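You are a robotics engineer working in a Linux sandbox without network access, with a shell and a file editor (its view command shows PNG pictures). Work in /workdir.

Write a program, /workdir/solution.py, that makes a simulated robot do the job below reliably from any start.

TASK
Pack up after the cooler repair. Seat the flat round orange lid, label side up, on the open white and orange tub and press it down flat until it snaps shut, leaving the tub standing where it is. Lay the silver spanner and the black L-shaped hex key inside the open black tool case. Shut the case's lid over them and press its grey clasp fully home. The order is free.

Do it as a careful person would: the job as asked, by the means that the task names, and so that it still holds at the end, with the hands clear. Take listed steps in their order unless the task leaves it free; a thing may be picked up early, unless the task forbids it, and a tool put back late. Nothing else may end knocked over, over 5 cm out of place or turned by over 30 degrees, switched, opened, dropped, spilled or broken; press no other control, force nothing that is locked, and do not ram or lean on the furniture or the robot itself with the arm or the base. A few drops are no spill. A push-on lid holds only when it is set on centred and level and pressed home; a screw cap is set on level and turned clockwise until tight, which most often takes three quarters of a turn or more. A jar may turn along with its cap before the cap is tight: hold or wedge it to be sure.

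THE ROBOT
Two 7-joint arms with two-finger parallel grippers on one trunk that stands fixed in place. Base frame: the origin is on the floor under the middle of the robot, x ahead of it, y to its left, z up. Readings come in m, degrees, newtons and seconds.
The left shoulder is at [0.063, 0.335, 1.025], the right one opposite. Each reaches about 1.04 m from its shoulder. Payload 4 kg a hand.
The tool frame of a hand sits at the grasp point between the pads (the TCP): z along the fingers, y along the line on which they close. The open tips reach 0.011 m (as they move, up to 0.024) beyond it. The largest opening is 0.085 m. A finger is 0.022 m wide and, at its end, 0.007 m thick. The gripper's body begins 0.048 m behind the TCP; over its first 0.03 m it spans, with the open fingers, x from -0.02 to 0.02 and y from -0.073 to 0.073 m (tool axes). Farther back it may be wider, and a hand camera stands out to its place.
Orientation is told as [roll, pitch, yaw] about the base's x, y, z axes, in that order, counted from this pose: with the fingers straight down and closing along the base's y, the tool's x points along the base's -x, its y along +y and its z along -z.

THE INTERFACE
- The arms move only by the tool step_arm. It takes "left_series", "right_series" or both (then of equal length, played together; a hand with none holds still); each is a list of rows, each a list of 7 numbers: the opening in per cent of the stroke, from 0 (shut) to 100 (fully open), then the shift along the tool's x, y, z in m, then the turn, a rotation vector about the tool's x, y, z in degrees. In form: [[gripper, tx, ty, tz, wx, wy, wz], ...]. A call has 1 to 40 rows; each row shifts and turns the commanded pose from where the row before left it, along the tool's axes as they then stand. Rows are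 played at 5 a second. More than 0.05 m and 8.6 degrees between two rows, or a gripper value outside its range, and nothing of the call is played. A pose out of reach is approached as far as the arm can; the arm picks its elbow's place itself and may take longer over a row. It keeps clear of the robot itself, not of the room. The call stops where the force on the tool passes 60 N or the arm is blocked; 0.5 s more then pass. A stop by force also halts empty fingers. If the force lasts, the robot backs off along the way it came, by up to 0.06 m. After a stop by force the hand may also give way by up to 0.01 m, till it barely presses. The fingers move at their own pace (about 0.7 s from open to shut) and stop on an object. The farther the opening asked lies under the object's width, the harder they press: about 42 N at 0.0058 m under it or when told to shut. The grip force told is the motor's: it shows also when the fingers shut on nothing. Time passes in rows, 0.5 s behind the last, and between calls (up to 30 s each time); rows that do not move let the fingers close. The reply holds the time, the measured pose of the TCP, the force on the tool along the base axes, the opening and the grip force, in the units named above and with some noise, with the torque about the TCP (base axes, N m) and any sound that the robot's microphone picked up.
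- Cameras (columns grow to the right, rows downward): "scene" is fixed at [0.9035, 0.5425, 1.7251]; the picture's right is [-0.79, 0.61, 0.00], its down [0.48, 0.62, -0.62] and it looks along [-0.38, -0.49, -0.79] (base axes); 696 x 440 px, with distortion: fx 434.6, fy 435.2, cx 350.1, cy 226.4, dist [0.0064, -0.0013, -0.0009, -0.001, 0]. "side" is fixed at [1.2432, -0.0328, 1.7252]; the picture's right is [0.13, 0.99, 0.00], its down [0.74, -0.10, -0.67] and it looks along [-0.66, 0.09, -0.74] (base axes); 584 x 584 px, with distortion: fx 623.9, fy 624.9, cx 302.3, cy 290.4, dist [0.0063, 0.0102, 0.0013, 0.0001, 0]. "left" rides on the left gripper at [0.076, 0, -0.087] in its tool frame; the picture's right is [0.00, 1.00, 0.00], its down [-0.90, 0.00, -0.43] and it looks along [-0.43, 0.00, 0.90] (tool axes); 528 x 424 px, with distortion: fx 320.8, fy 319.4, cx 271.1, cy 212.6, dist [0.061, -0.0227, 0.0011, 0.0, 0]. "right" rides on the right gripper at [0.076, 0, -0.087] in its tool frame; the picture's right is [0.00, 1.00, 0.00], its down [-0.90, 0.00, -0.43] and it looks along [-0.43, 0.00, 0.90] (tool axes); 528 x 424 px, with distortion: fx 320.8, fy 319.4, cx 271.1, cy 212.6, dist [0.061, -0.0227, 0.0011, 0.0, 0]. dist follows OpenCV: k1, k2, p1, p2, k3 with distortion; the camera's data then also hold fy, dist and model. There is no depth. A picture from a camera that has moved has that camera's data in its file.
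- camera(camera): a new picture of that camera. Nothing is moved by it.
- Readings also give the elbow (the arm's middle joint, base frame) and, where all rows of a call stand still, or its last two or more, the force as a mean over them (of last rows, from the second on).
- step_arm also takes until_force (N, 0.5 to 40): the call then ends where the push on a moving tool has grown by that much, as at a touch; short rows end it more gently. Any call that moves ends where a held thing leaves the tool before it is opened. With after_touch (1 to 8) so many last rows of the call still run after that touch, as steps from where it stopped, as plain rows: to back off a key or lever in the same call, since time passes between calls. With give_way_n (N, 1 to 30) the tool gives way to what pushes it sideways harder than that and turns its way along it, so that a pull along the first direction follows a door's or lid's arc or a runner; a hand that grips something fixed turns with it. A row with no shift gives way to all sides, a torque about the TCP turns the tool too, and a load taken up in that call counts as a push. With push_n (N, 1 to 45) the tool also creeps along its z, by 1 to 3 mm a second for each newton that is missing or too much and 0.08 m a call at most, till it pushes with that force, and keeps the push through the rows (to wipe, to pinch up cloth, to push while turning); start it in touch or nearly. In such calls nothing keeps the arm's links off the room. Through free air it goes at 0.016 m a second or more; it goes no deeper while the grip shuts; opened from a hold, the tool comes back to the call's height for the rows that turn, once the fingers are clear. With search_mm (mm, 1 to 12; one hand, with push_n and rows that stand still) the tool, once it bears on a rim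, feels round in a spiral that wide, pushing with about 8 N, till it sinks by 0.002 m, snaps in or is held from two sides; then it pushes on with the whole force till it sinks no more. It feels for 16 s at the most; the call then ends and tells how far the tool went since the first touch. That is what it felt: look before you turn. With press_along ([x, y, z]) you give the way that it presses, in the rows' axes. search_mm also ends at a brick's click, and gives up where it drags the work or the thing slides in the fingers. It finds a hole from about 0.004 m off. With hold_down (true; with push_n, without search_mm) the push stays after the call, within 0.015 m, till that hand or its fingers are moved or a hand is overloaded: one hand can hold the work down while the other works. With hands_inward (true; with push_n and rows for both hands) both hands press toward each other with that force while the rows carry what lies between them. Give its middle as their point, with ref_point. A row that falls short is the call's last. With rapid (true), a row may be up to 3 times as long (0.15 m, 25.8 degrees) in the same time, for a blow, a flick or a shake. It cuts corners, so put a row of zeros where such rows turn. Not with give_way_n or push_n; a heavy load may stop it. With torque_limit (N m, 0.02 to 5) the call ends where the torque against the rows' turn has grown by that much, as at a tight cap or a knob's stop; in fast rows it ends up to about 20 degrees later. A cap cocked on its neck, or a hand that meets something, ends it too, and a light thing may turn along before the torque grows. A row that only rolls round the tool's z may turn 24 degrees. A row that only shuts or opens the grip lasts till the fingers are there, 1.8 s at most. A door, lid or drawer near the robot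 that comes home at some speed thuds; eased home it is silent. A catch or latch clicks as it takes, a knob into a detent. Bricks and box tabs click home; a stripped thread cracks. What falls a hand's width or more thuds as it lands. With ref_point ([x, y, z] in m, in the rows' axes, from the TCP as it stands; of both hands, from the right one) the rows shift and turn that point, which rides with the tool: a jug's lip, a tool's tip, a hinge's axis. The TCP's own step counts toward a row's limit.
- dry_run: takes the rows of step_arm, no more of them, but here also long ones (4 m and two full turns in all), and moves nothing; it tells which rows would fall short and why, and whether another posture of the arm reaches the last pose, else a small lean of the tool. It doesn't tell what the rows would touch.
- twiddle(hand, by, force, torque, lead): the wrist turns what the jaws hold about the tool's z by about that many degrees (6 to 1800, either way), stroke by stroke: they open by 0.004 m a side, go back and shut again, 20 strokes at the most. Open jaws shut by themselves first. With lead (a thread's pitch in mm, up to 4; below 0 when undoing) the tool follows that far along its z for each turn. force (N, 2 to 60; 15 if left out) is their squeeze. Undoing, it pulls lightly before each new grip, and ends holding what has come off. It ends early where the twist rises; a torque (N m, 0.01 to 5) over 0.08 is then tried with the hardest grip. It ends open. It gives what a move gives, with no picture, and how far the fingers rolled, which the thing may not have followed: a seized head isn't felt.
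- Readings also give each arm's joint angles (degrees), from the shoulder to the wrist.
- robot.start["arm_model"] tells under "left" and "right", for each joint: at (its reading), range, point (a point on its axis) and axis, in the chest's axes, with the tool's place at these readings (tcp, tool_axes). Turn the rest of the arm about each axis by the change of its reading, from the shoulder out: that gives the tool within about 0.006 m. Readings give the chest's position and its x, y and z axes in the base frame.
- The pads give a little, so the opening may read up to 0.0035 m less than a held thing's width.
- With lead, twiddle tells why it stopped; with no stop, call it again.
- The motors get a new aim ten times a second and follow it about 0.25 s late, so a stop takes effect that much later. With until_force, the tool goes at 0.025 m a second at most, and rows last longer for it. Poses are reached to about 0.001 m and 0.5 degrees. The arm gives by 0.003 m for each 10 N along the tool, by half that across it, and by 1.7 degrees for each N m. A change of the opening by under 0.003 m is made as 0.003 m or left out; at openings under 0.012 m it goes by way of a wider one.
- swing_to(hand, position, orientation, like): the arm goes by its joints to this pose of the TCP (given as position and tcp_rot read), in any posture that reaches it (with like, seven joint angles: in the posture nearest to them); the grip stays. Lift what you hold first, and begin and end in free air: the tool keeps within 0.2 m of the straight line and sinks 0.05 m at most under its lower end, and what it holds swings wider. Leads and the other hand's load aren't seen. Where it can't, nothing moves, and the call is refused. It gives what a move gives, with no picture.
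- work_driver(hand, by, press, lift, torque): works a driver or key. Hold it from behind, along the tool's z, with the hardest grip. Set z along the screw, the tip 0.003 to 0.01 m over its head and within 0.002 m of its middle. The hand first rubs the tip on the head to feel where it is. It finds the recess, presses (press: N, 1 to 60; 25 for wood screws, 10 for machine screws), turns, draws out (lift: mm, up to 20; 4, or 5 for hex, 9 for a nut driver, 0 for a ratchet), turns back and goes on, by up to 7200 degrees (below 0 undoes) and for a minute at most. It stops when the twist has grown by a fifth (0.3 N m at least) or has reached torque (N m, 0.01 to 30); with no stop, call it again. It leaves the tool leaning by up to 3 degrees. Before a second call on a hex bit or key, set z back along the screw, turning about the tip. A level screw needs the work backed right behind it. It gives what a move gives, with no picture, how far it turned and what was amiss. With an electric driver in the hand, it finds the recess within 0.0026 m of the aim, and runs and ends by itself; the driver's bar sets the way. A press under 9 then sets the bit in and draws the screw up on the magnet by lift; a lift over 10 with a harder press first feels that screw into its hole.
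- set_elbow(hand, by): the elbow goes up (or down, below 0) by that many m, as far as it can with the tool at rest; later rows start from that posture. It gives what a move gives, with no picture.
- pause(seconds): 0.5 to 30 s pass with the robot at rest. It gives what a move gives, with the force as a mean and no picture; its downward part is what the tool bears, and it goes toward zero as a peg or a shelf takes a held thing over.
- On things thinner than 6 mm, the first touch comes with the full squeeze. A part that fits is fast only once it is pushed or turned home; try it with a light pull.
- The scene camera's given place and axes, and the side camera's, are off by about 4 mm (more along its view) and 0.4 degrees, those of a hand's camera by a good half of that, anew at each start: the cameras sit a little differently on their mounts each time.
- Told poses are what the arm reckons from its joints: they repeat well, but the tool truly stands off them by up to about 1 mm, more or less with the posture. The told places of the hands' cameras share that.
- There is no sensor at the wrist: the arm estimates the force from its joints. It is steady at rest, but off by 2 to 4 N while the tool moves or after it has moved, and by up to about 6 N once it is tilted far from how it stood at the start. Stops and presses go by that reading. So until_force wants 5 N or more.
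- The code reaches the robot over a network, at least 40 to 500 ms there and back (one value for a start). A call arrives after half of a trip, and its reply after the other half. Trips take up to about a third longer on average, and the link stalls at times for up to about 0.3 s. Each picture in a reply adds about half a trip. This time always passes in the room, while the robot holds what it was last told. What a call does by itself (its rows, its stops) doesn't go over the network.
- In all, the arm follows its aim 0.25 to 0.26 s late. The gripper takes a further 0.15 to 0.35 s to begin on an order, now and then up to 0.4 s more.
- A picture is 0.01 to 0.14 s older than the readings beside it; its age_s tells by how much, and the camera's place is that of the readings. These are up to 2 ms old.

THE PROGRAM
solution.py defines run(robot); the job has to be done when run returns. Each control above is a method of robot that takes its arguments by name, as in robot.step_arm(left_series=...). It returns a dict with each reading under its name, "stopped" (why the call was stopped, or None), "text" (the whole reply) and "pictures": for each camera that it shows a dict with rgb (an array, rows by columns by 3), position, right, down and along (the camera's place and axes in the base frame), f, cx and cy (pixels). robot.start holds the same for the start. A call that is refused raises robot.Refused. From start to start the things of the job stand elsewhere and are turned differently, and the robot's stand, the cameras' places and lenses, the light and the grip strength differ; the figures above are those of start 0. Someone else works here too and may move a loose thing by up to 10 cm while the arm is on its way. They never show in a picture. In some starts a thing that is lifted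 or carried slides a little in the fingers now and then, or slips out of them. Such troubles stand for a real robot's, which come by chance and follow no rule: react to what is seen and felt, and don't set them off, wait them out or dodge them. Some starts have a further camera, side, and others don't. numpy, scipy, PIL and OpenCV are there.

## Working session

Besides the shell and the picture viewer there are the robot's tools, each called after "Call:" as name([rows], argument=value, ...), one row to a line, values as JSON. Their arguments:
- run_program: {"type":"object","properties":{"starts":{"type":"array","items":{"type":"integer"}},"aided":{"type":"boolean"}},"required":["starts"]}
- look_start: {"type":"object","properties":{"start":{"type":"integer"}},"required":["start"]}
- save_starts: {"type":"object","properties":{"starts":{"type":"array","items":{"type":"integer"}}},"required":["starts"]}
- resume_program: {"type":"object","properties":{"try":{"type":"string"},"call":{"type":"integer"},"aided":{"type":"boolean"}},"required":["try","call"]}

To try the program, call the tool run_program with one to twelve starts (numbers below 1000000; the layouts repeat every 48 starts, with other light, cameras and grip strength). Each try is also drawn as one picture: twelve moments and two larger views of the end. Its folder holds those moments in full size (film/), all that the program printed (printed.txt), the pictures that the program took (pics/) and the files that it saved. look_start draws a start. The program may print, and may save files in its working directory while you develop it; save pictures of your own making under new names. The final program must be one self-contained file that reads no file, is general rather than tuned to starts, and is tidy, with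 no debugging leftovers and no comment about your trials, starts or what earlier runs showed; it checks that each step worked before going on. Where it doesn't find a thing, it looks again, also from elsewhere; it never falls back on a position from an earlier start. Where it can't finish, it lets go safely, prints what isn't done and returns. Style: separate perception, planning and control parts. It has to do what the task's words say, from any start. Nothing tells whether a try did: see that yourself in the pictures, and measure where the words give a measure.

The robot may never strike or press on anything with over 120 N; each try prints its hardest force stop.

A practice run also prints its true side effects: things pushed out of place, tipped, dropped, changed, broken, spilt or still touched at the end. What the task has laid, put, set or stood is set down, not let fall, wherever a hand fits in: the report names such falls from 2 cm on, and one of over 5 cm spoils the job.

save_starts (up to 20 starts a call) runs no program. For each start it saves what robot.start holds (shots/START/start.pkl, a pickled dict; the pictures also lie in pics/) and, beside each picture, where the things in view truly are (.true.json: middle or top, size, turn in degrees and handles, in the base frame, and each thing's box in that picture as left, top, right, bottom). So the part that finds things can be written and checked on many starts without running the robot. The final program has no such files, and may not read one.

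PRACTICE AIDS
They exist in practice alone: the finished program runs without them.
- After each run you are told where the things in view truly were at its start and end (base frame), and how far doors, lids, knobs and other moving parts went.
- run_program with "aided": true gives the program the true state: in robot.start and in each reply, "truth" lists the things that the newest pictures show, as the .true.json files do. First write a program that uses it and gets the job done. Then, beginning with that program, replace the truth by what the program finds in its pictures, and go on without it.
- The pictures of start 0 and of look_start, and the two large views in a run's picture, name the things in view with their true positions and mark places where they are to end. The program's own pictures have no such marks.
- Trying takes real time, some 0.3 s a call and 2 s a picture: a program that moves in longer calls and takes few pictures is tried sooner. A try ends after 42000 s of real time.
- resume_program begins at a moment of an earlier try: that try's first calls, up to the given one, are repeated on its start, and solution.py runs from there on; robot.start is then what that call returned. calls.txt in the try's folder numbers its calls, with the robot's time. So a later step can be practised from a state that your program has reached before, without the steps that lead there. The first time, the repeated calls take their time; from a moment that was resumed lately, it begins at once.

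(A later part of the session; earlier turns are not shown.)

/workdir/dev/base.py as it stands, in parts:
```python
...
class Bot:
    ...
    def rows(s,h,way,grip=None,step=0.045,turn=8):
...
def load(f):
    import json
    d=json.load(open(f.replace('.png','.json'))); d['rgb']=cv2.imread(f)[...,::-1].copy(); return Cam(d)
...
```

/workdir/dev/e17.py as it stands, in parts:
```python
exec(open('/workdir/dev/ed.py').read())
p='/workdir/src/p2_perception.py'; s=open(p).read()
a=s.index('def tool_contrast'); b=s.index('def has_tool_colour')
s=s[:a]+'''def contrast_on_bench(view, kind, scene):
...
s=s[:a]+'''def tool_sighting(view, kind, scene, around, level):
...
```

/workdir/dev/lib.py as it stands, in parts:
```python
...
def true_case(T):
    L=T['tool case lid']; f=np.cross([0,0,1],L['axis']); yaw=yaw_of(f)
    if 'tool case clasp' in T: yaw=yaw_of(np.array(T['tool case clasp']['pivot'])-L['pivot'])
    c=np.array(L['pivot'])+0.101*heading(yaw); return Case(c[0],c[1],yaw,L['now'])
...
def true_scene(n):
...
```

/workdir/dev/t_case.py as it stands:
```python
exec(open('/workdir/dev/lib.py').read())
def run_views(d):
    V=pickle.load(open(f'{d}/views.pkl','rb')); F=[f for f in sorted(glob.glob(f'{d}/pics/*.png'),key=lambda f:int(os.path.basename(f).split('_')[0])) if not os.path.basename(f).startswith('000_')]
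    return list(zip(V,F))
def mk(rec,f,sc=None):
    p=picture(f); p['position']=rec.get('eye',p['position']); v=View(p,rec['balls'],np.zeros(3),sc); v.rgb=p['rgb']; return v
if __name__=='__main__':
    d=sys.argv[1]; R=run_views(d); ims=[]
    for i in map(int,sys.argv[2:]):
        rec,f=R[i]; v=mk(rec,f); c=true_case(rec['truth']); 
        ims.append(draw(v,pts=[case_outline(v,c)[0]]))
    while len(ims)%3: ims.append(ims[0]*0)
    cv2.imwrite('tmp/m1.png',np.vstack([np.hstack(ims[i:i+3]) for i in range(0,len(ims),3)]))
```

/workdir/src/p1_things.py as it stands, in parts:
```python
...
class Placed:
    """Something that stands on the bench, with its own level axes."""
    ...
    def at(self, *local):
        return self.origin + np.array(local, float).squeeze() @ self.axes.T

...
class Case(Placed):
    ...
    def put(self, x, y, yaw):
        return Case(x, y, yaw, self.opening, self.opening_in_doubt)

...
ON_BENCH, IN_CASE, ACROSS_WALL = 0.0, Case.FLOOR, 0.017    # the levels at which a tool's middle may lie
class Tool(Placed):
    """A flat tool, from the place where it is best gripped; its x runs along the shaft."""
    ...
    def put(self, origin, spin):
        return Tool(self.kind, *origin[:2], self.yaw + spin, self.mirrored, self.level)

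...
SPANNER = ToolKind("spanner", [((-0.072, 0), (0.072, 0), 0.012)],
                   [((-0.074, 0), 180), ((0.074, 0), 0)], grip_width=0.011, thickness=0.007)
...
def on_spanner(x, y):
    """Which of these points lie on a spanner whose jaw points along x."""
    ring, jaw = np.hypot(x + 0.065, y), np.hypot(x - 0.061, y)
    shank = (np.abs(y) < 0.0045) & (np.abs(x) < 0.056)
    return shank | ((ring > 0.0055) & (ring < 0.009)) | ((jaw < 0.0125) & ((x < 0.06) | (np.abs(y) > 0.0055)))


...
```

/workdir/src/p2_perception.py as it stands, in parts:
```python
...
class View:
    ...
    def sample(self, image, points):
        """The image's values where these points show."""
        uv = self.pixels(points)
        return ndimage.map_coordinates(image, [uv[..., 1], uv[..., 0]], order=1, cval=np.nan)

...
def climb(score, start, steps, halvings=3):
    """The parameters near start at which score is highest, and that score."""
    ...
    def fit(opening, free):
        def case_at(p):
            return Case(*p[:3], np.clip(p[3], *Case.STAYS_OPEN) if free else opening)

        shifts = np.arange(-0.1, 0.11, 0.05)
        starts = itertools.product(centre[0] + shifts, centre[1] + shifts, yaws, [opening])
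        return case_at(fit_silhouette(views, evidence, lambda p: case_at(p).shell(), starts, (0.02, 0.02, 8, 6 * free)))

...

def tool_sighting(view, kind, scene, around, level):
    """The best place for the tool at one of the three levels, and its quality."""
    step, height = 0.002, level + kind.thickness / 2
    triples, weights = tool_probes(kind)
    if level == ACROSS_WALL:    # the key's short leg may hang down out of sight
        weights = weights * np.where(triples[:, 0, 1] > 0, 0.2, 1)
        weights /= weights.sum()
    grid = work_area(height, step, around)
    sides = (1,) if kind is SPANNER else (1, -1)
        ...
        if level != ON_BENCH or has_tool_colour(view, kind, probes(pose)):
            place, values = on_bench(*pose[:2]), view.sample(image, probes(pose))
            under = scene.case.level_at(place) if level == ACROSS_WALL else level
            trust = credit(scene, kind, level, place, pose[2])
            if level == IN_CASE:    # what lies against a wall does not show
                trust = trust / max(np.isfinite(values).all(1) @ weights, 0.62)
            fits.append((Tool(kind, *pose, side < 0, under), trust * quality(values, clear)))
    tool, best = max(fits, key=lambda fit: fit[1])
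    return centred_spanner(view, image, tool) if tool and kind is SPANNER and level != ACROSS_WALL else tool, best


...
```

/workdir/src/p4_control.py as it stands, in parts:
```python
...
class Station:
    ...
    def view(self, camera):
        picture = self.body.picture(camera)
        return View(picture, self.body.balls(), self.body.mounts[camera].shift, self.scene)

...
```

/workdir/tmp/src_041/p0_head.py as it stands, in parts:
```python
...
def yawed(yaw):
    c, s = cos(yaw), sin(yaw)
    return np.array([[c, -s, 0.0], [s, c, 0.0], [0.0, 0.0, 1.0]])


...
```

```bash
cd /workdir && sed -n 400,770p src/p4*.py; cat src/p5*.py
```

```text
    body.follow(hand, [drawn], body.SLOW, until_force=12)
    body.move(hand, away, body.BRISK)


def sweep_tool(station, tool, plan):
    body, scene, hand, (_, before, past, *away) = station.body, station.scene, station.go(plan).hand, plan.poses
    body.grip(hand, 0)
    body.move(hand, [shifted(before, 0.02 * UP)], body.BRISK)
    scene.case_handled, scene.last_held[tool.kind] = True, tool.origin
    if body.feel(hand, before, 8):
        raise Setback(f"the fingers met something beside the {tool.kind.name}")
    body.follow(hand, [past], body.SLOW, until_force=8)
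    scene.swept.append(tool)
    body.move(hand, away, body.BRISK)


def free_tool(station, tool, plan):
    """Draws the tool away from what hems it in, with a finger tip."""
    body, hand, (_, down, drawn, *away) = station.body, station.go(plan).hand, plan.poses
    body.grip(hand, 0)
    come_down_on(body, hand, shifted(down, 0.003 * UP), tool.kind.name, 0.012)
    station.scene.case_handled = True
    station.scene.last_held[tool.kind] = tool.origin + drawn.p - down.p
    body.follow(hand, [shifted(body.aims[hand], drawn.p - down.p)], 0.006, push_n=12,
                press_along=(-UP @ down.R).tolist())
    body.aims[hand] = body.pose(hand)
    body.move(hand, away, body.BRISK)


def check_stowed(station, hand, laid):
    """Looks at the tool that has just been laid in the case."""
    body, scene, kind = station.body, station.scene, laid.kind
    body.grip(hand, STROKE)
    if station.case_has_left():
        raise Setback("the case is not where it was")
    tool = find_tool([station.view(hand)], kind, scene, laid.origin, IN_CASE) or laid
    print("in case:", kind.name, tool is laid, (tool.origin - laid.origin).round(3))
    if scene.case.bears(tool):
        raise Setback(f"the {kind.name} does not lie flat in the case")
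    return tool


def bring_within_reach(station, tool):
    """Moves a tool that cannot be taken to the case from where it lies."""
    scene, planner = station.scene, station.planner()
    relay = plan_tool_transfer(planner, scene, tool, relay_options)
    if relay:
        return transfer_tool(station, tool, relay, relay_options)
    for move, options in ((sweep_tool, sweeping_options), (rake_tool, raking_options), (free_tool, freeing_options)):
        plan = planner.best(options(planner, scene, tool))
        if plan:
            return move(station, tool, plan)
    raise Setback(f"no way to reach the {tool.kind.name}")


def stow_tool(station, kind):
    """Lays the tool in the case, or else brings it to where that can be done; tells whether it is in."""
    scene = station.scene
    station.case()
    station.case_has_left()
    tool = seen(scene.tools.get(kind) or station.look_for(kind), kind.name)
    plan = plan_tool_transfer(station.planner(), scene, tool, stowing_options)
    if plan:
        scene.stowed[kind] = check_stowed(station, plan.hand, transfer_tool(station, tool, plan, stowing_options))
    elif tool.level == IN_CASE and not scene.may_lean(tool):
        scene.stowed[kind] = tool
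    else:
        bring_within_reach(station, tool)
    return kind in scene.stowed


# ---------------------------------------------------------------- the case

def shut_case(station):
    """Takes the lid's edge loosely between the fingers and eases it down."""
    body, scene = station.body, station.scene
    plan = station.go_by(lowering_options(scene.case), "reach the case's lid")
    hand, (_, astride, *arc, sliding_off, away) = plan.hand, plan.poses
    station.confirm_case(hand)
    body.move(hand, [backed_off(astride, 0.035)], body.BRISK)
    if body.feel(hand, astride, 8):
        raise Setback("the fingers met the case's lid")
    body.grip(hand, plan.opening)
    body.move(hand, arc, 0.006)
    body.move(hand, [sliding_off], body.CREEPING)
    body.move(hand, [away], body.BRISK)
    scene.case = Case(*scene.case.origin[:2], scene.case.yaw, 0)


def come_down_on(body, hand, pose, name, slack=0.005):
    """The finger tips feel for a top, which they should find in this pose."""
    body.move(hand, [shifted(pose, 0.016 * UP)], body.BRISK)
    body.feel(hand, shifted(pose, -0.01 * UP))
    if abs(body.pose(hand).p[2] - pose.p[2]) > slack:
        raise Setback(f"the {name} is not felt where it should be")


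def draw_along(body, hand, shift, depth):
    """The finger tips bear on what they touch, by aiming this deep into it, and slide it."""
    bearing = shifted(body.pose(hand), -depth * UP)
    drawn = shifted(bearing, shift + 0.003 * unit(shift))   # the arm lags under the drag
    body.follow(hand, [bearing, drawn], 0.006)
    return drawn


def drag_case(station, shift):
    body, scene = station.body, station.scene
    plan = station.go_by(case_drag_options(station.planner(), station.case(), shift), "slide the case")
    hand, down = plan.hand, plan.poses[2]
    station.confirm_case(hand)
    body.grip(hand, plan.opening)
    come_down_on(body, hand, down, "shut case", 0.007)
    draw_along(body, hand, shift, 0.012)
    scene.move_case(scene.case.put(*(scene.case.origin + shift)[:2], scene.case.yaw))
    scene.case_handled = True
    body.ease_off(hand, 0.04 * UP)
    body.move(hand, plan.poses[-1:], body.BRISK)


def hold_case(station, pinch):
    """The other hand bears on the shut lid, so that the case stays put when its clasp is pressed."""
    body = station.body
    plan = station.go(planned(plan_holding(station.planner(), pinch, station.scene.case), "hold the case"))
    body.grip(plan.hand, 0)
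    come_down_on(body, plan.hand, plan.poses[-1], "shut case")
    station.scene.case_handled = True
    firmest = min(body.arms[plan.hand].firmest_push(plan.poses[-1].p), 45 if station.scene.clasp_is_stiff else 38)
    for force in (firmest, 0.8 * firmest, 0.6 * firmest):
        body.press(plan.hand, -UP, 0.7 * force)
        if body.press(plan.hand, -UP, force, hold_down=True):
            return plan
    raise Setback("the case cannot be held down")


def raise_flap(body, case, pinch):
    """Pinches the flap lightly and swings it up, unless it stands up already."""
    hand = pinch.hand
    above, beside, *arc = clasp_lift(case, pinch.lean, pinch.side)
    body.grip(hand, PINCH_OPENING)
    body.move(hand, [above], body.BRISK)
    if body.feel(hand, beside, 8):
        raise Setback("the fingers met something over the clasp")
    body.grip(hand, Case.FLAP_WIDTH - 0.0025)
    if body.width(hand) > Case.FLAP_WIDTH + 0.004:
        raise Setback("the fingers hold something wider than the clasp")
    if body.width(hand) > Case.FLAP_WIDTH - 0.002:
        body.follow(hand, arc, 0.002)
    body.grip(hand, PINCH_OPENING)


def press_clasp(body, case, pinch):
    """Presses ever harder on the raised flap, until it clicks or the case slides off."""
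    hand, ahead = pinch.hand, case.axes[:, 0]
    before = clasp_push(case, pinch.lean, pinch.side)
    body.move(hand, [shifted(before, 0.006 * ahead)], body.SLOW)
    body.grip(hand, 0)
    body.feel(hand, shifted(before, -0.04 * ahead), 8)
    if pinch.lean < 0:      # the tips' edge bears on the flap: higher up it has more leverage
        body.ease_off(hand, 0.006 * ahead)
        higher = shifted(body.aims[hand], (before.p[2] + 0.007 - body.aims[hand].p[2]) * UP)
        body.move(hand, [higher], body.SLOW)
        body.feel(hand, shifted(higher, -0.015 * ahead), 8)
    downward = np.clip((pinch.lean + 8) / 80, 0, 0.27)    # just enough not to ride up the flap
    for force in (15, 22, 28, 33, 37, 41, 45):
        kept = body.press(hand, unit(-ahead - downward * UP), force, rows=8)
        if not kept or "click" in body.sounds or (before.p - body.pose(hand).p) @ ahead > 0.06:
            break
    print("clasp force", force)
    body.ease_off(hand, 0.04 * unit(ahead + 0.25 * UP))
    body.move(hand, pinch.poses[:1], body.BRISK)


def close_clasp(station):
    """Does the next thing toward a clasped case, and tells whether the clasp has clicked home."""
    body, scene = station.body, station.scene
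    if station.case().opening > 0:
        shut_case(station)
        return False
    shift = planned(plan_case_shift(station.planner(), scene), "reach the clasp")
    if shift.any():
        drag_case(station, shift)
        return False
    pinch = station.go(planned(plan_clasping(station.planner(), scene.case), "reach the clasp"))
    station.confirm_case(pinch.hand)
    hold = hold_case(station, pinch)
    station.confirm_case(pinch.hand)
    body.sounds.clear()
    with station.forgiving(lambda: "click" in body.sounds):
        raise_flap(body, scene.case, pinch)
        press_clasp(body, scene.case, pinch)
        body.ease_off(hold.hand, 0.05 * UP)
        body.move(hold.hand, hold.poses[:1], body.BRISK)
    if "click" not in body.sounds:
        scene.clasp_is_stiff = True
        raise Setback("the clasp did not click")
    return True


def put_case_back(station):
    """Slides the case back if the robot has moved it, and tells whether it was seen in its place."""
    shift = station.scene.case_home - station.case().origin
    if np.linalg.norm(shift) < 0.02:
        return True
    drag_case(station, shift)
    return False


# ---------------------------------------------------------------- the orange lid

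def slide_lid(station):
    """Draws the lid with a finger tip until its rim juts over the bench's edge."""
    body, scene = station.body, station.scene
    goal = planned(plan_lid_slide(station.planner(), scene), "take the lid")
    plan = station.go_by(stroke_options(station.planner(), [scene.lid, goal], ("lid", "bench")), "slide the lid")
    hand, R = plan.hand, plan.poses[0].R
    for _ in range(4):
        view = station.view(hand)
        lid = find_lying_lid(view, scene)
        if lid is None or level_gap(lid, scene.lid) > 0.025:
            raise Setback("the lid is not where it was")
        scene.lid, scene.bench = lid, find_bench_edge(view, scene.bench, goal)
        if abs(scene.bench.depth(lid) - OVER_EDGE) < 0.005 and level_gap(lid, goal) < 0.02:
            return station.park(hand)
        goal = goal - (scene.bench.depth(goal) - OVER_EDGE) * scene.bench.axes[:, 0]
        body.grip(hand, 0)
        come_down_on(body, hand, tip_on(lid - scene.lid_upturned * LID_SKIRT * UP, R), "lid")
        drawn = draw_along(body, hand, goal - lid, 0.003)
        body.move(hand, [shifted(drawn, 0.02 * UP), backed_off(drawn, 0.12)], body.BRISK)
        body.grip(hand, STROKE)
        scene.lid = goal
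    raise Setback("the lid does not follow the finger")


def take_lid(station):
    """Takes the jutting lid by its rim; gives the plan, and the lid's place in the hand's axes."""
    body, scene = station.body, station.scene
    plan = station.go(planned(plan_lid_grip(station.planner(), scene, scene.lid), "take the lid"))
    hand, (_, grip, *lifted) = plan.hand, plan.poses
    body.grip(hand, plan.opening)
    if body.feel(hand, grip, 8):
        raise Setback("the fingers met something at the lid")
    body.grip(hand, 0)
    if not holds(body, hand, LID_HEIGHT):
        raise Setback("the lid is not in the fingers")
    body.move(hand, lifted, body.SLOW)
    return plan, label_in_hand(scene.lid, scene.lid_upturned, grip)


def see_held_lid(station, hand, in_hand, view):
    """The lid's place in the hand's axes as this picture shows it, or None."""
    pose = station.body.pose(hand)
    expected = pose.p + pose.R @ in_hand
    lid = find_lid([view], station.scene, [expected[2] - BENCH], expected)
    if lid is not None and level_gap(lid, expected) < 0.045:
        return (lid - pose.p) @ pose.R
    return None


def bring_lid(station, hand, in_hand):
    """Brings the lid beside the tub, where the other hand's camera sees both; gives them and the picture."""
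    body, scene, watcher = station.body, station.scene, other_hand(hand)
    R, eyes = body.aims[hand].R, []
    for _ in range(4):
        plan = station.go_by(lid_place_options(hand, scene.tub, in_hand, R), "bring the lid to the tub")
        station.go(planned(plan_watching(station.planner(), plan, scene.tub, eyes), "watch the lid"))
        view = station.view(watcher)
        held, tub = see_held_lid(station, hand, in_hand, view), find_tub([view], scene)
        if held is None or tub is None:
            eyes.append(view.eye)
        elif level_gap(tub, scene.tub) < 0.02:
            return held, tub, view
        else:
            in_hand, scene.tub = held, tub
        station.park(watcher)
    raise Setback("lid and tub are not seen side by side")


def lower_lid(station, hand, in_hand):
    """Lowers the lid onto the tub's rim, watched all the way; gives the tub and the poses that follow."""
    body = station.body
    in_hand, tub, first_view = bring_lid(station, hand, in_hand)
    R = body.aims[hand].R
    body.move(hand, lid_place_poses(tub, in_hand, R)[1:2], body.SLOW)
    held = see_held_lid(station, hand, in_hand, station.view(other_hand(hand)))
    in_hand = in_hand if held is None else held
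    hover, above, laid, *rest = lid_place_poses(tub, in_hand, R)
    body.move(hand, [above], body.SLOW)
    body.feel(hand, laid, 8)
    hiding = [lid_block(pose.p + R @ in_hand) for pose in (hover, laid)]
    tub_stands = looks_unchanged(first_view, station.view(other_hand(hand)), tub_block(tub), hiding)
    if not (tub_stands and holds(body, hand, LID_HEIGHT)):
        body.move(hand, [above, shifted(hover, 0.02 * UP)], body.SLOW)
        raise Setback("the lid has slipped out" if tub_stands else "the tub is not where it was")
    return tub, rest


def return_lid(station, taking, in_hand):
    """Lays the held lid back on the bench's edge."""
    hand, way_back = taking.hand, taking.poses[:0:-1]
    station.park(other_hand(hand))
    station.go_by([Option(0, hand, way_back, LID_OPENING, ("bench",), load=lid_load(in_hand))], "put the lid back")
    station.body.move(hand, way_back[1:], station.body.SLOW)
    station.at_work[hand] = taking


def lay_lid(station):
    """Carries the lid to the tub, lays it on the rim and pushes it on into its seat."""
    body, scene = station.body, station.scene
    taking, in_hand = take_lid(station)
    hand, on_edge, scene.lid = taking.hand, scene.lid, None
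    try:
        tub, (clear, before, pushed, away) = lower_lid(station, hand, in_hand)
    except Setback:
        if holds(body, hand, LID_HEIGHT):
            return_lid(station, taking, in_hand)
            scene.lid = on_edge
        raise
    body.grip(hand, LID_OPENING)
    body.move(hand, [clear], body.SLOW)
    body.grip(hand, 0)
    body.move(hand, [before], body.SLOW)
    body.follow(hand, [pushed], 0.002, until_force=10)
    body.move(hand, [before, away], body.SLOW)
    lid = seen(find_lid([station.view(other_hand(hand))], scene, [LID_ON_TUB], tub), "lid")
    print("lid off", (lid - tub).round(4))
    if level_gap(lid, tub) > 0.03:
        raise Setback("the lid is not on the tub")
    scene.lid = scene.tub + lid - tub
    station.park(other_hand(hand), hand)


def press_lid(station):
    """A finger tip draws the loose lid to the tub's middle, if it is not there, and presses it until it snaps."""
    body, scene = station.body, station.scene
    to_middle = (scene.tub - scene.lid) * (1, 1, 0)
    plan = station.go_by(stroke_options(station.planner(), [scene.lid], ("lid", "tub")), "press the lid")
    hand, R = plan.hand, plan.poses[0].R
    lid = find_lid([station.view(hand)], scene, [LID_ON_TUB], scene.lid)
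    if lid is None or level_gap(lid, scene.lid) > 0.02:
        raise Setback("the tub is not where it was")
    body.sounds.clear()
    with station.forgiving(lambda: "snap" in body.sounds):
        body.grip(hand, 0)
        come_down_on(body, hand, tip_on(lid + to_middle, R), "lid", 0.008)
        if np.linalg.norm(to_middle) > 0.003:
            draw_along(body, hand, to_middle, 0.003)
        for force in (15, 22, 28, 33, 39, 45):
            if not body.press(hand, -UP, force) or "snap" in body.sounds:
                break
        if "snap" not in body.sounds:
            body.press_briefly(hand, -UP, 45)
        print("pressed", force, body.sounds)
        body.ease_off(hand, 0.04 * UP)
        body.move(hand, plan.poses[-2:], body.BRISK)
    if "snap" not in body.sounds:
        raise Setback("the lid did not snap")


def seal_tub(station):
    """Puts the lid on the tub, if it is not there, and snaps it shut."""
    seen(station.scene.lid, "lid")
    seen(station.scene.tub, "tub")
    if not station.scene.lid_is_on_tub():
        slide_lid(station)
        lay_lid(station)
    press_lid(station)
    return True


# ================================================================ the job

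TRIES, ROUNDS = 9, 2


def carry_out(station, step):
    """Repeats a step, each time after a new look, until it tells that it is done."""
    search = station.scene.bench is None
    for tried in range(TRIES):
        try:
            if search:
                station.survey(thorough=tried > 0)
            else:
                station.glance()
            search = False
            if step(station):
                return True
        except Setback as setback:
            print(f"setback: {setback}")
            search = search or isinstance(setback, Unseen)
            station.withdraw()
    return False


Step = namedtuple("Step", "action needs if_undone")

STOW_SPANNER = Step(lambda station: stow_tool(station, SPANNER), (), "the spanner is not in the case")
STOW_HEX_KEY = Step(lambda station: stow_tool(station, HEX_KEY), (), "the hex key is not in the case")
CLOSE_CASE = Step(close_clasp, (STOW_SPANNER, STOW_HEX_KEY), "the case is not shut and clasped")
SEAL_TUB = Step(seal_tub, (), "the lid is not snapped onto the tub")


def run(robot):
    station = Station(robot)
    undone, case_in_place = [STOW_SPANNER, STOW_HEX_KEY, CLOSE_CASE, SEAL_TUB], True
    for step in undone * ROUNDS:
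        if step in undone and not any(needed in undone for needed in step.needs):
            if carry_out(station, step.action):
                undone.remove(step)
            if step is CLOSE_CASE:
                case_in_place = carry_out(station, put_case_back)
    with contextlib.suppress(Setback):
        station.park()
    faults = [step.if_undone for step in undone] + ["the case is not back in its place"] * (not case_in_place)
    print("not done: " + "; ".join(faults) if faults else "done")
```

```bash
cd /workdir && cat dev/t_span.py dev/mk_span.py tmp/d5.py dev/ed.py; cat dev/trace.py
```

```text
exec(open('/workdir/dev/t_case.py').read().split("if __name__")[0])
for f in sys.argv[1:]: exec(open(f).read())
O=pickle.load(open('tmp/span.pkl','rb')); E=defaultdict(list); S={}
for d,i,rec,f,cls in O:
    n=int(d.split('start')[1])
    if n not in S: S[n]=true_scene(n)[1]
    sc=S[n]; T=rec['truth']; sc.case=true_case(T); s=T['spanner']; c=np.array(s['centre'])
    v=mk(rec,f,sc); t,q=tool_sighting(v,SPANNER,sc,c+[0.01,0.013,0],IN_CASE if cls=='in' else ON_BENCH)
    if q>0.7:
        e=(t.origin-c)@yawed(s['yaw']); E[cls].append((round(e[0]*1000),round(e[1]*1000),f'{d[5:]}:{i}'))
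    else: E[cls+' missed'].append(f'{d[5:]}:{i}')
for k in('near','far','in'):
    e=np.array([x[0] for x in E[k]]); print(k,len(e),'missed',len(E[k+' missed']),'mean %.1f sd %.1f'%(e.mean(),e.std()),[f'{a} {t}' for a,b,t in sorted(E[k],key=lambda x:-abs(x[0]))[:6]])
exec(open('/workdir/dev/t_case.py').read().split("if __name__")[0])
out=[]
for d in sorted(glob.glob('runs/0[3-9]*')):
    if not os.path.exists(d+'/views.pkl') or int(d[5:8]) not in (30,35,36,40,41,42,43): continue
    R=run_views(d); n=0
    for i,(rec,f) in enumerate(R):
        T=rec['truth']
        if rec['camera'] not in HANDS or 'spanner' not in rec['seen'] or 'tool case lid' not in T: continue
        s=T['spanner']
        if s['centre'][2]>0.889 or s['tilt']>2: continue
        c=true_case(T); inside=c.room_inside(np.array([s['centre']]))>0
        w=rec['where'].split('<')[0]
        if inside and (w!='check_stowed'): continue
        if any(o[0]==d and level_gap(o[2]['eye'],rec['eye'])<0.01 and level_gap(o[2]['truth']['spanner']['centre'],s['centre'])<0.003 for o in out): continue
        out.append((d,i,rec,f,'in' if inside else 'near' if w=='pick_tool' else 'far'))
pickle.dump(out,open('tmp/span.pkl','wb'))
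from collections import Counter; print(Counter(o[4] for o in out))
exec(open('/workdir/dev/t_case.py').read().split("if __name__")[0])
O=pickle.load(open('tmp/span.pkl','rb')); rows=[]
for d,i,rec,f,cls in O:
    if f'{d[5:]}:{i}' not in sys.argv: continue
    sc=true_scene(int(d.split('start')[1]))[1]; T=rec['truth']; sc.case=true_case(T); s=T['spanner']; c=np.array(s['centre']); v=mk(rec,f,sc)
    x,y=np.meshgrid(np.arange(-0.12,0.12,0.0006),np.arange(0.03,-0.03,-0.0006)); P=c+np.stack([x,y,0*x],-1)@yawed(s['yaw']).T
    rgb=np.stack([v.sample(v.rgb[...,k].astype(float),P) for k in(2,1,0)],-1); im=v.sample(CONTRASTS[IN_CASE if cls=='in' else ON_BENCH](v,SPANNER,sc),P); im=np.clip(160+70*(im-np.nanmedian(im)),0,255)
    t=np.clip(v.sample(v.tint,P)*180,0,255)
    r=np.nan_to_num(np.hstack([rgb,np.dstack([im]*3),np.dstack([t]*3)])).astype(np.uint8).copy(); cv2.putText(r,f'{d[5:]}:{i}',(2,12),0,0.4,(0,255,255))
    for k in range(3):
        for e in(-0.074,0.074): u=int((e+0.12)/0.0006)+400*k; r[:8,u]=(0,0,255)
    rows.append(r)
cv2.imwrite('tmp/m1.png',np.vstack(rows))
def sub(part,old,new,count=1):
    import glob
    p=glob.glob(f'/workdir/src/{part}_*.py')[0] if len(part)==2 else part; s=open(p).read()
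    assert s.count(old)>=1,('missing',old); assert count!=1 or s.count(old)==1,('many',old)
    open(p,'w').write(s.replace(old,new))


# ---- development tracing
import json as _json, pickle as _pickle, time as _time, traceback as _tb, sys as _sys
_log=open('trace.txt','w'); _views=[]; _T={}; _n=[0]
def _where():
    return '<'.join([f.name for f in _tb.extract_stack()[:-2] if f.name not in('play','follow','run','<module>','attempt','_run','_run_code','_run_module_as_main')][::-1][:3])
def _brief(reply):
    o=''
    for t in reply.get('truth',[]):
        k=t['name']+(' body' if t['name']=='tool case' and 'top' not in t else ''); v=[t.get(x) for x in('centre','yaw','tilt','now') if x in t]
        if k not in _T or str(_T[k][0])!=str(v): o+=f' | {k[-9:]} {v}'.replace(', ',' ')
        _T[k]=(v,t)
    return o
_note=Body.note
def _traced_note(self,reply):
    old=self.readings; _note(self,reply); _n[0]+=1
    h=max(HANDS,key=lambda h:np.abs(np.subtract(reply[h+'_joint angles'],old[h+'_joint angles'])).sum()+1000*abs(reply[h+'_grip_width']-old[h+'_grip_width']))
    print(_n[0],f"{reply['clock']:.0f}",_where(),h[0],reply[h+'_position'],'F',reply[h+'_wrist_force'],'w',reply[h+'_grip_width'],(reply['stopped'] or '')[:70],re.findall(r'heard: .*',reply['text']) or '',_brief(reply),file=_log,flush=True)
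Body.note=_traced_note
_vinit=View.__init__
def _traced_view(station,camera):
    self=station.body; real=self.robot; got=[]
    class Spy:
        Refused=real.Refused
        def camera(s,**k): got.append(real.camera(**k)); return got[0]
    def init(v,picture,*a): _vinit(v,picture,*a); got[1:]=a[:1]
    self.robot=Spy(); View.__init__=init
    try: v=_view(station,camera)
    finally: self.robot=real; View.__init__=_vinit
    _n[0]+=1; print(_n[0],"VIEW",len(_views),camera,_where()[:30],_brief(got[0]),file=_log,flush=True)
    _views.append(dict(call=_n[0],camera=camera,where=_where(),balls=got[1],eye=v.eye,truth={k:x[1] for k,x in _T.items()},seen=[t['name'] for t in got[0].get('truth',[])])); _pickle.dump(_views,open('views.pkl','wb'))
    return v
_view=Station.view; Station.view=_traced_view
def _show(x):
    if isinstance(x,Placed): return f"{x.origin[:2].round(4)} {wrapped(x.yaw):.1f} {getattr(x,'opening','')}{'?' if getattr(x,'opening_in_doubt',0) else ''}{getattr(x,'level','')}"
    if isinstance(x,Mount): return f'{(x.shift*1000).round(1)} {x.quality:.2f}'
    if isinstance(x,Option): return f"{x.hand} {x.cost:.2f} "+str({k:np.round(v,2).tolist() for k,v in vars(x).items() if k in('leans','lean','side','back','off_middle')})
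    return str(np.round(x,4)) if isinstance(x,np.ndarray) else str(x)[:80]
def _spy(name):
    f=globals()[name]
    def g(*a,**k):
        t=_time.process_time(); r=f(*a,**k); print('     ',name,_show(r),f'{_time.process_time()-t:.1f}s',file=_log,flush=True); return r
    globals()[name]=g
for _f in [n for n in list(globals()) if n.startswith(('find_','plan_')) and n not in('find_border','find_circle','find_mount','find_lying_lid')]: _spy(_f)
def _plain(x):
    if isinstance(x,(Placed,Block,Scene)): return ('obj',type(x).__name__,_plain(vars(x)))
    if isinstance(x,ToolKind): return ('kind',x.name)
    if isinstance(x,dict): return ('dict',[(_plain(k),_plain(v)) for k,v in x.items()])
    if isinstance(x,list): return [_plain(v) for v in x]
    return x
_withdraw=Station.withdraw; _dumps=[]
def _traced_withdraw(self):
    print('      SETBACK',len(_dumps),_sys.exc_info()[1],file=_log,flush=True)
    _dumps.append((_plain(self.scene),{h:self.body.posture(h) for h in HANDS})); _pickle.dump(_dumps,open('scenes.pkl','wb')); _withdraw(self)
Station.withdraw=_traced_withdraw
_hl=has_left
def has_left(before,after,case):
    r=_hl(before,after,case)
    if r: print('      has_left',file=_log,flush=True)
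    return r
```

```bash
cd /workdir && cat > tmp/e28.py <<'EOF'
def centred_spanner(view, image, spanner):
    """The spanner, slid along its length until its heads meet those in the image."""
    x, y = np.meshgrid(np.linspace(-0.12, 0.12, 241), np.linspace(-0.02, 0.02, 41))
    strip = view.sample(image, spanner.at(np.stack([x, y, np.full_like(x, spanner.level + 0.004)], -1)))
    darker = np.tanh((np.fmin(strip[:4].mean(0), strip[-4:].mean(0)) - strip) / FULL)
    shown = np.isfinite(darker)

    def likeness(way):
        shape = on_spanner(way[1] * (x - way[0]), y)[shown]
        return np.nan_to_num(np.corrcoef(shape, darker[shown])[0, 1])

    shift, _ = max(itertools.product(np.linspace(-0.04, 0.04, 41), (1, -1)), key=likeness)
    return spanner.put(spanner.at(shift, 0, 0), 0)
FULL=0.6
EOF
time python3 dev/t_span.py tmp/e28.py
```

```text
near 44 missed 1 mean -0.5 sd 2.3 ['11 043_start32:5', '-4 040_start17:5', '-3 036_start13:5', '-3 040_start18:5', '-3 042_start18:5', '-3 042_start22:5']
far 79 missed 71 mean -0.3 sd 4.1 ['16 043_start27:2', '16 043_start32:7', '-12 036_start9:2', '-12 040_start16:2', '-8 043_start30:2', '6 030_start3:1']
in 67 missed 0 mean 3.1 sd 8.3 ['29 042_start18:41', '27 036_start9:42', '20 030_start3:21', '20 040_start20:24', '19 035_start3:29', '17 042_start26:24']
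numpy/lib/_function_base_impl.py:3065: RuntimeWarning: invalid value encountered in divide
  c /= stddev[:, None]
numpy/lib/_function_base_impl.py:3066: RuntimeWarning: invalid value encountered in divide
  c /= stddev[None, :]

real	0m42.204s
user	0m40.215s
sys	0m0.379s
```

```bash
cd /workdir && python3 tmp/d5.py 043_start32:5 043_start27:2 043_start32:7 036_start9:2 042_start18:41 036_start9:42 030_start3:21 040_start20:24 035_start3:29
```

```text
(no output)
```

View /workdir/tmp/m1.png

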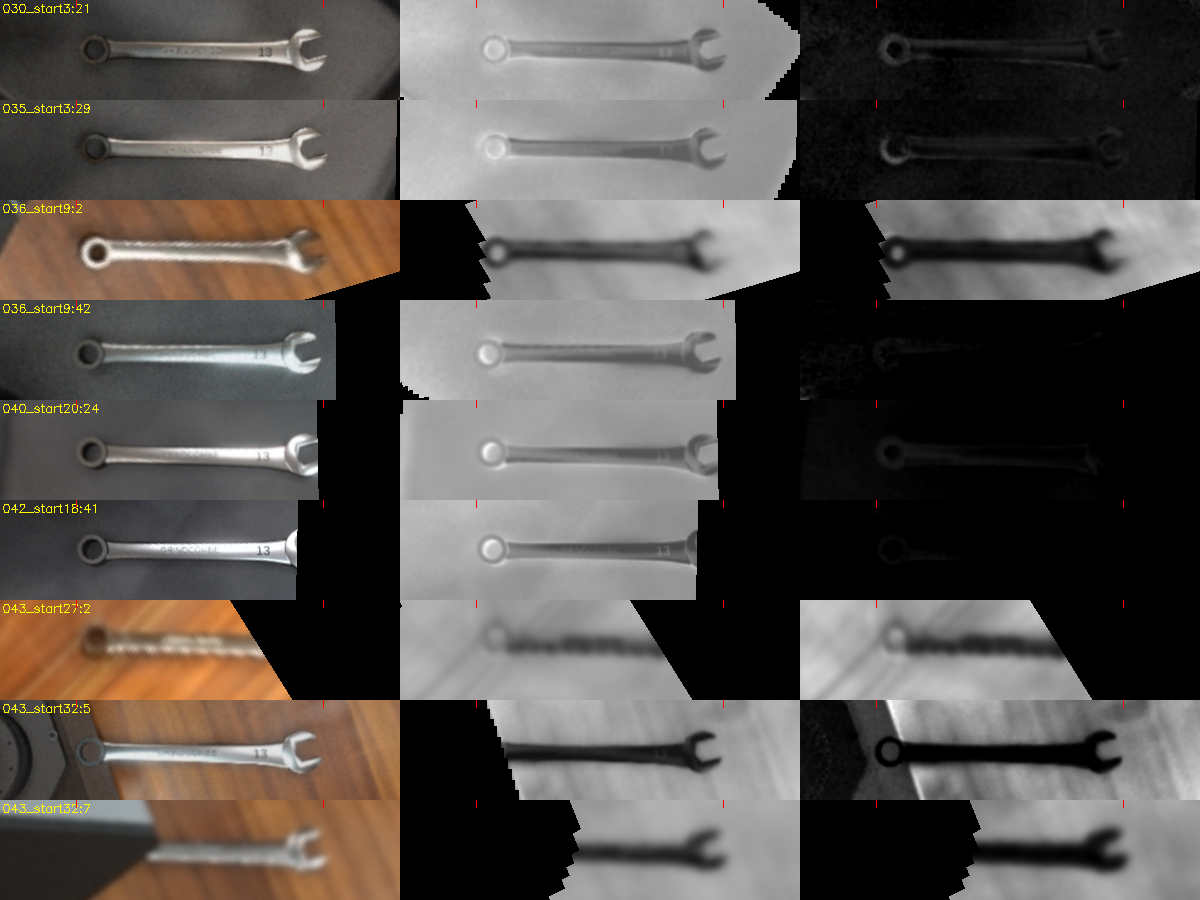

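```bash
cd /workdir && cat > tmp/d6.py <<'EOF'
exec(open('/workdir/dev/t_case.py').read().split("if __name__")[0])
O=pickle.load(open('tmp/span.pkl','rb')); rows=[]
def centred_spanner(view, image, spanner):
    x, y = np.meshgrid(np.linspace(-0.12, 0.12, 241), np.linspace(-0.02, 0.02, 41))
    strip = view.sample(image, spanner.at(np.stack([x, y, np.full_like(x, spanner.level + 0.004)], -1)))
    darker = np.tanh((np.fmin(strip[:4].mean(0), strip[-4:].mean(0)) - strip) / 0.6)
    shown = np.isfinite(darker)
    def likeness(way):
        shape = on_spanner(way[1] * (x - way[0]), y)[shown]
        return np.nan_to_num(np.corrcoef(shape, darker[shown])[0, 1])
    w = max(itertools.product(np.linspace(-0.04, 0.04, 41), (1, -1)), key=likeness)
    print(w,likeness(w),((spanner.origin-c)@yawed(s['yaw'])).round(4),spanner.yaw-s['yaw'])
    rows.append(cv2.resize(np.hstack([np.nan_to_num(128+120*darker),255*on_spanner(w[1]*(x-w[0]),y)]).astype(np.uint8),None,fx=2,fy=2))
    return spanner.put(spanner.at(w[0], 0, 0), 0)
for d,i,rec,f,cls in O:
    if f'{d[5:]}:{i}' not in sys.argv: continue
    sc=true_scene(int(d.split('start')[1]))[1]; T=rec['truth']; sc.case=true_case(T); s=T['spanner']; c=np.array(s['centre']); v=mk(rec,f,sc)
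    tool_sighting(v,SPANNER,sc,c+[0.01,0.013,0],ON_BENCH)
cv2.imwrite('tmp/m1.png',np.vstack(rows))
EOF
python3 tmp/d6.py 043_start32:5 043_start27:2 043_start32:7 036_start9:2 040_start16:2 043_start30:2
```

```text
(np.float64(0.026000000000000002), -1) 0.6242804104951699 [ 0.0138 -0.003  -0.003 ] 176.75
(np.float64(-0.034), -1) 0.5977401456153635 [ 0.0223 -0.0081 -0.003 ] -5.0
(np.float64(-0.026000000000000002), -1) 0.6895327821456038 [-0.0097  0.0019 -0.003 ] 179.75
(np.float64(0.022), -1) 0.6623074837876887 [ 0.0137 -0.0012 -0.003 ] 177.5
(np.float64(0.016), 1) 0.5720803168345779 [ 0.0268 -0.0032 -0.003 ] 174.25
(np.float64(0.0020000000000000018), 1) 0.5980192674223239 [ 0.018  -0.0024 -0.003 ] 174.25
```

View /workdir/tmp/m1.png

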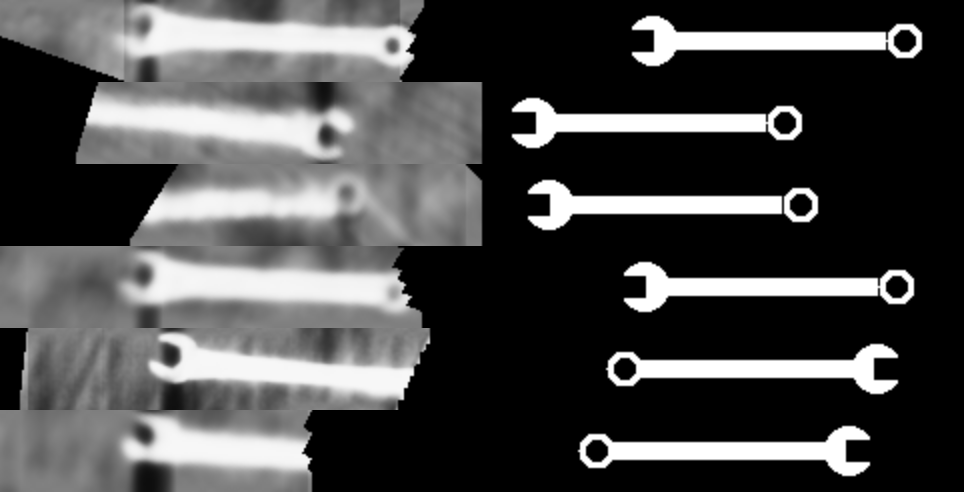

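```bash
cd /workdir && cat > tmp/e28.py <<'EOF'
from dev.ed import sub
s=open('src/p2_perception.py').read()
a=s.index('def centred_spanner'); b=s.index('def tool_sighting')
open('src/p2_perception.py','w').write(s[:a]+'''def centred_spanner(view, image, spanner):
    """The spanner on the bench, moved until its heads too meet those in the image."""
    x, y = np.meshgrid(np.linspace(-0.114, 0.114, 153), np.linspace(-0.018, 0.018, 25))
    points, shape = np.stack([x, y, np.full_like(x, SPANNER.thickness / 2)], -1), on_spanner(x, y)

    def likeness(pose):
        values = view.sample(image, Placed(*pose).at(points))
        on, off = (values[part & np.isfinite(values)] for part in (shape, ~shape))
        if min(len(on), len(off)) < 100:
            return 0.0
        return (off.mean() - on.mean()) * np.sqrt(len(on) * len(off)) / (len(on) + len(off)) / np.nanstd(values)

    fits = []
    for yaw in (spanner.yaw, spanner.yaw + 180):
        starts = [(*spanner.at(shift, 0, 0)[:2], yaw + spin)
                  for shift in np.arange(-0.04, 0.041, 0.005) for spin in (-4, 0, 4)]
        fits.append(climb(likeness, max(starts, key=likeness), (0.002, 0.002, 2), 2))
    return Tool(SPANNER, *max(fits, key=lambda fit: fit[1])[0])


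'''+s[b:])
sub('p2','''    return centred_spanner(view, image, tool) if tool and kind is SPANNER and level != ACROSS_WALL else tool, best''','''    if tool and kind is SPANNER and level == ON_BENCH:
        tool = centred_spanner(view, image, tool)
    return tool, best''')
sub('p1','''    ring, jaw = np.hypot(x + 0.065, y), np.hypot(x - 0.061, y)
    shank = (np.abs(y) < 0.0045) & (np.abs(x) < 0.056)
    return shank | ((ring > 0.0055) & (ring < 0.009)) | ((jaw < 0.0125) & ((x < 0.06) | (np.abs(y) > 0.0055)))''','''    ring, jaw = np.hypot(x + 0.0645, y), np.hypot(x - 0.062, y)
    shank = (np.abs(y) < 0.0052 + 0.015 * x) & (np.abs(x) < 0.057)
    return shank | ((ring > 0.005) & (ring < 0.0095)) | ((jaw < 0.013) & ((x < 0.061) | (np.abs(y) > 0.0055)))''')
EOF
PYTHONPATH=. python3 tmp/e28.py; ./mk.sh; sed -i "s/E\[cls\].append((round(e\[0\]\*1000),round(e\[1\]\*1000),f'{d\[5:\]}:{i}'))/E[cls].append((round(e[0]*1000),round(e[1]*1000),f'{d[5:]}:{i}')); E[cls+'y'].append((e[1]*1000,wrapped(t.yaw-s['yaw'],180)))/" dev/t_span.py; echo "    print('   across, yaw: mean',np.mean(E[k+'y'],0).round(1),'sd',np.std(E[k+'y'],0).round(1),'max',np.abs(E[k+'y']).max(0).round(1))" >> dev/t_span.py; time python3 dev/t_span.py; cat > tmp/e_off.py <<'EOF'
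def centred_spanner(v,i,s): return s
EOF
python3 dev/t_span.py tmp/e_off.py
```

```text
near 44 missed 1 mean -1.1 sd 1.1 ['-4 042_start24:10', '-3 042_start24:17', '-3 043_start31:5', '-3 043_start32:5', '-3 043_start35:5', '-2 030_start7:20']
   across, yaw: mean [-0.7 -0.3] sd [0.9 0.5] max [2.7 1.2]
far 79 missed 71 mean -1.1 sd 3.0 ['-14 042_start34:2', '-8 043_start35:2', '-7 043_start28:1', '5 030_start3:1', '5 035_start3:1', '-5 040_start20:1']
   across, yaw: mean [-0.3 -0.4] sd [2.4 0.7] max [6.8 2.8]
in 67 missed 0 mean 0.2 sd 4.9 ['17 042_start18:41', '17 043_start28:12', '15 040_start20:12', '15 043_start30:17', '-8 043_start27:24', '-6 036_start13:24']
   across, yaw: mean [-0.6 -0.8] sd [3.1 2.3] max [6.3 6. ]
near 44 missed 1 mean -0.9 sd 5.7 ['27 043_start32:5', '15 042_start34:29', '-12 040_start15:5', '-12 041_start15:5', '-5 030_start6:5', '-5 036_start13:5']
   across, yaw: mean [-1.3 -0.5] sd [2.  1.6] max [4.6 5.8]
far 79 missed 71 mean -2.0 sd 7.5 ['-38 043_start28:2', '22 040_start16:2', '-18 030_start7:10', '18 043_start32:7', '-17 043_start28:1', '-16 040_start15:1']
   across, yaw: mean [-0.3 -0.9] sd [2.8 1.2] max [8.1 5.8]
in 67 missed 0 mean 0.2 sd 4.9 ['17 042_start18:41', '17 043_start28:12', '15 040_start20:12', '15 043_start30:17', '-8 043_start27:24', '-6 036_start13:24']
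   across, yaw: mean [-0.6 -0.8] sd [3.1 2.3] max [6.3 6. ]
real	0m52.089s
user	0m49.905s
sys	0m0.309s
```

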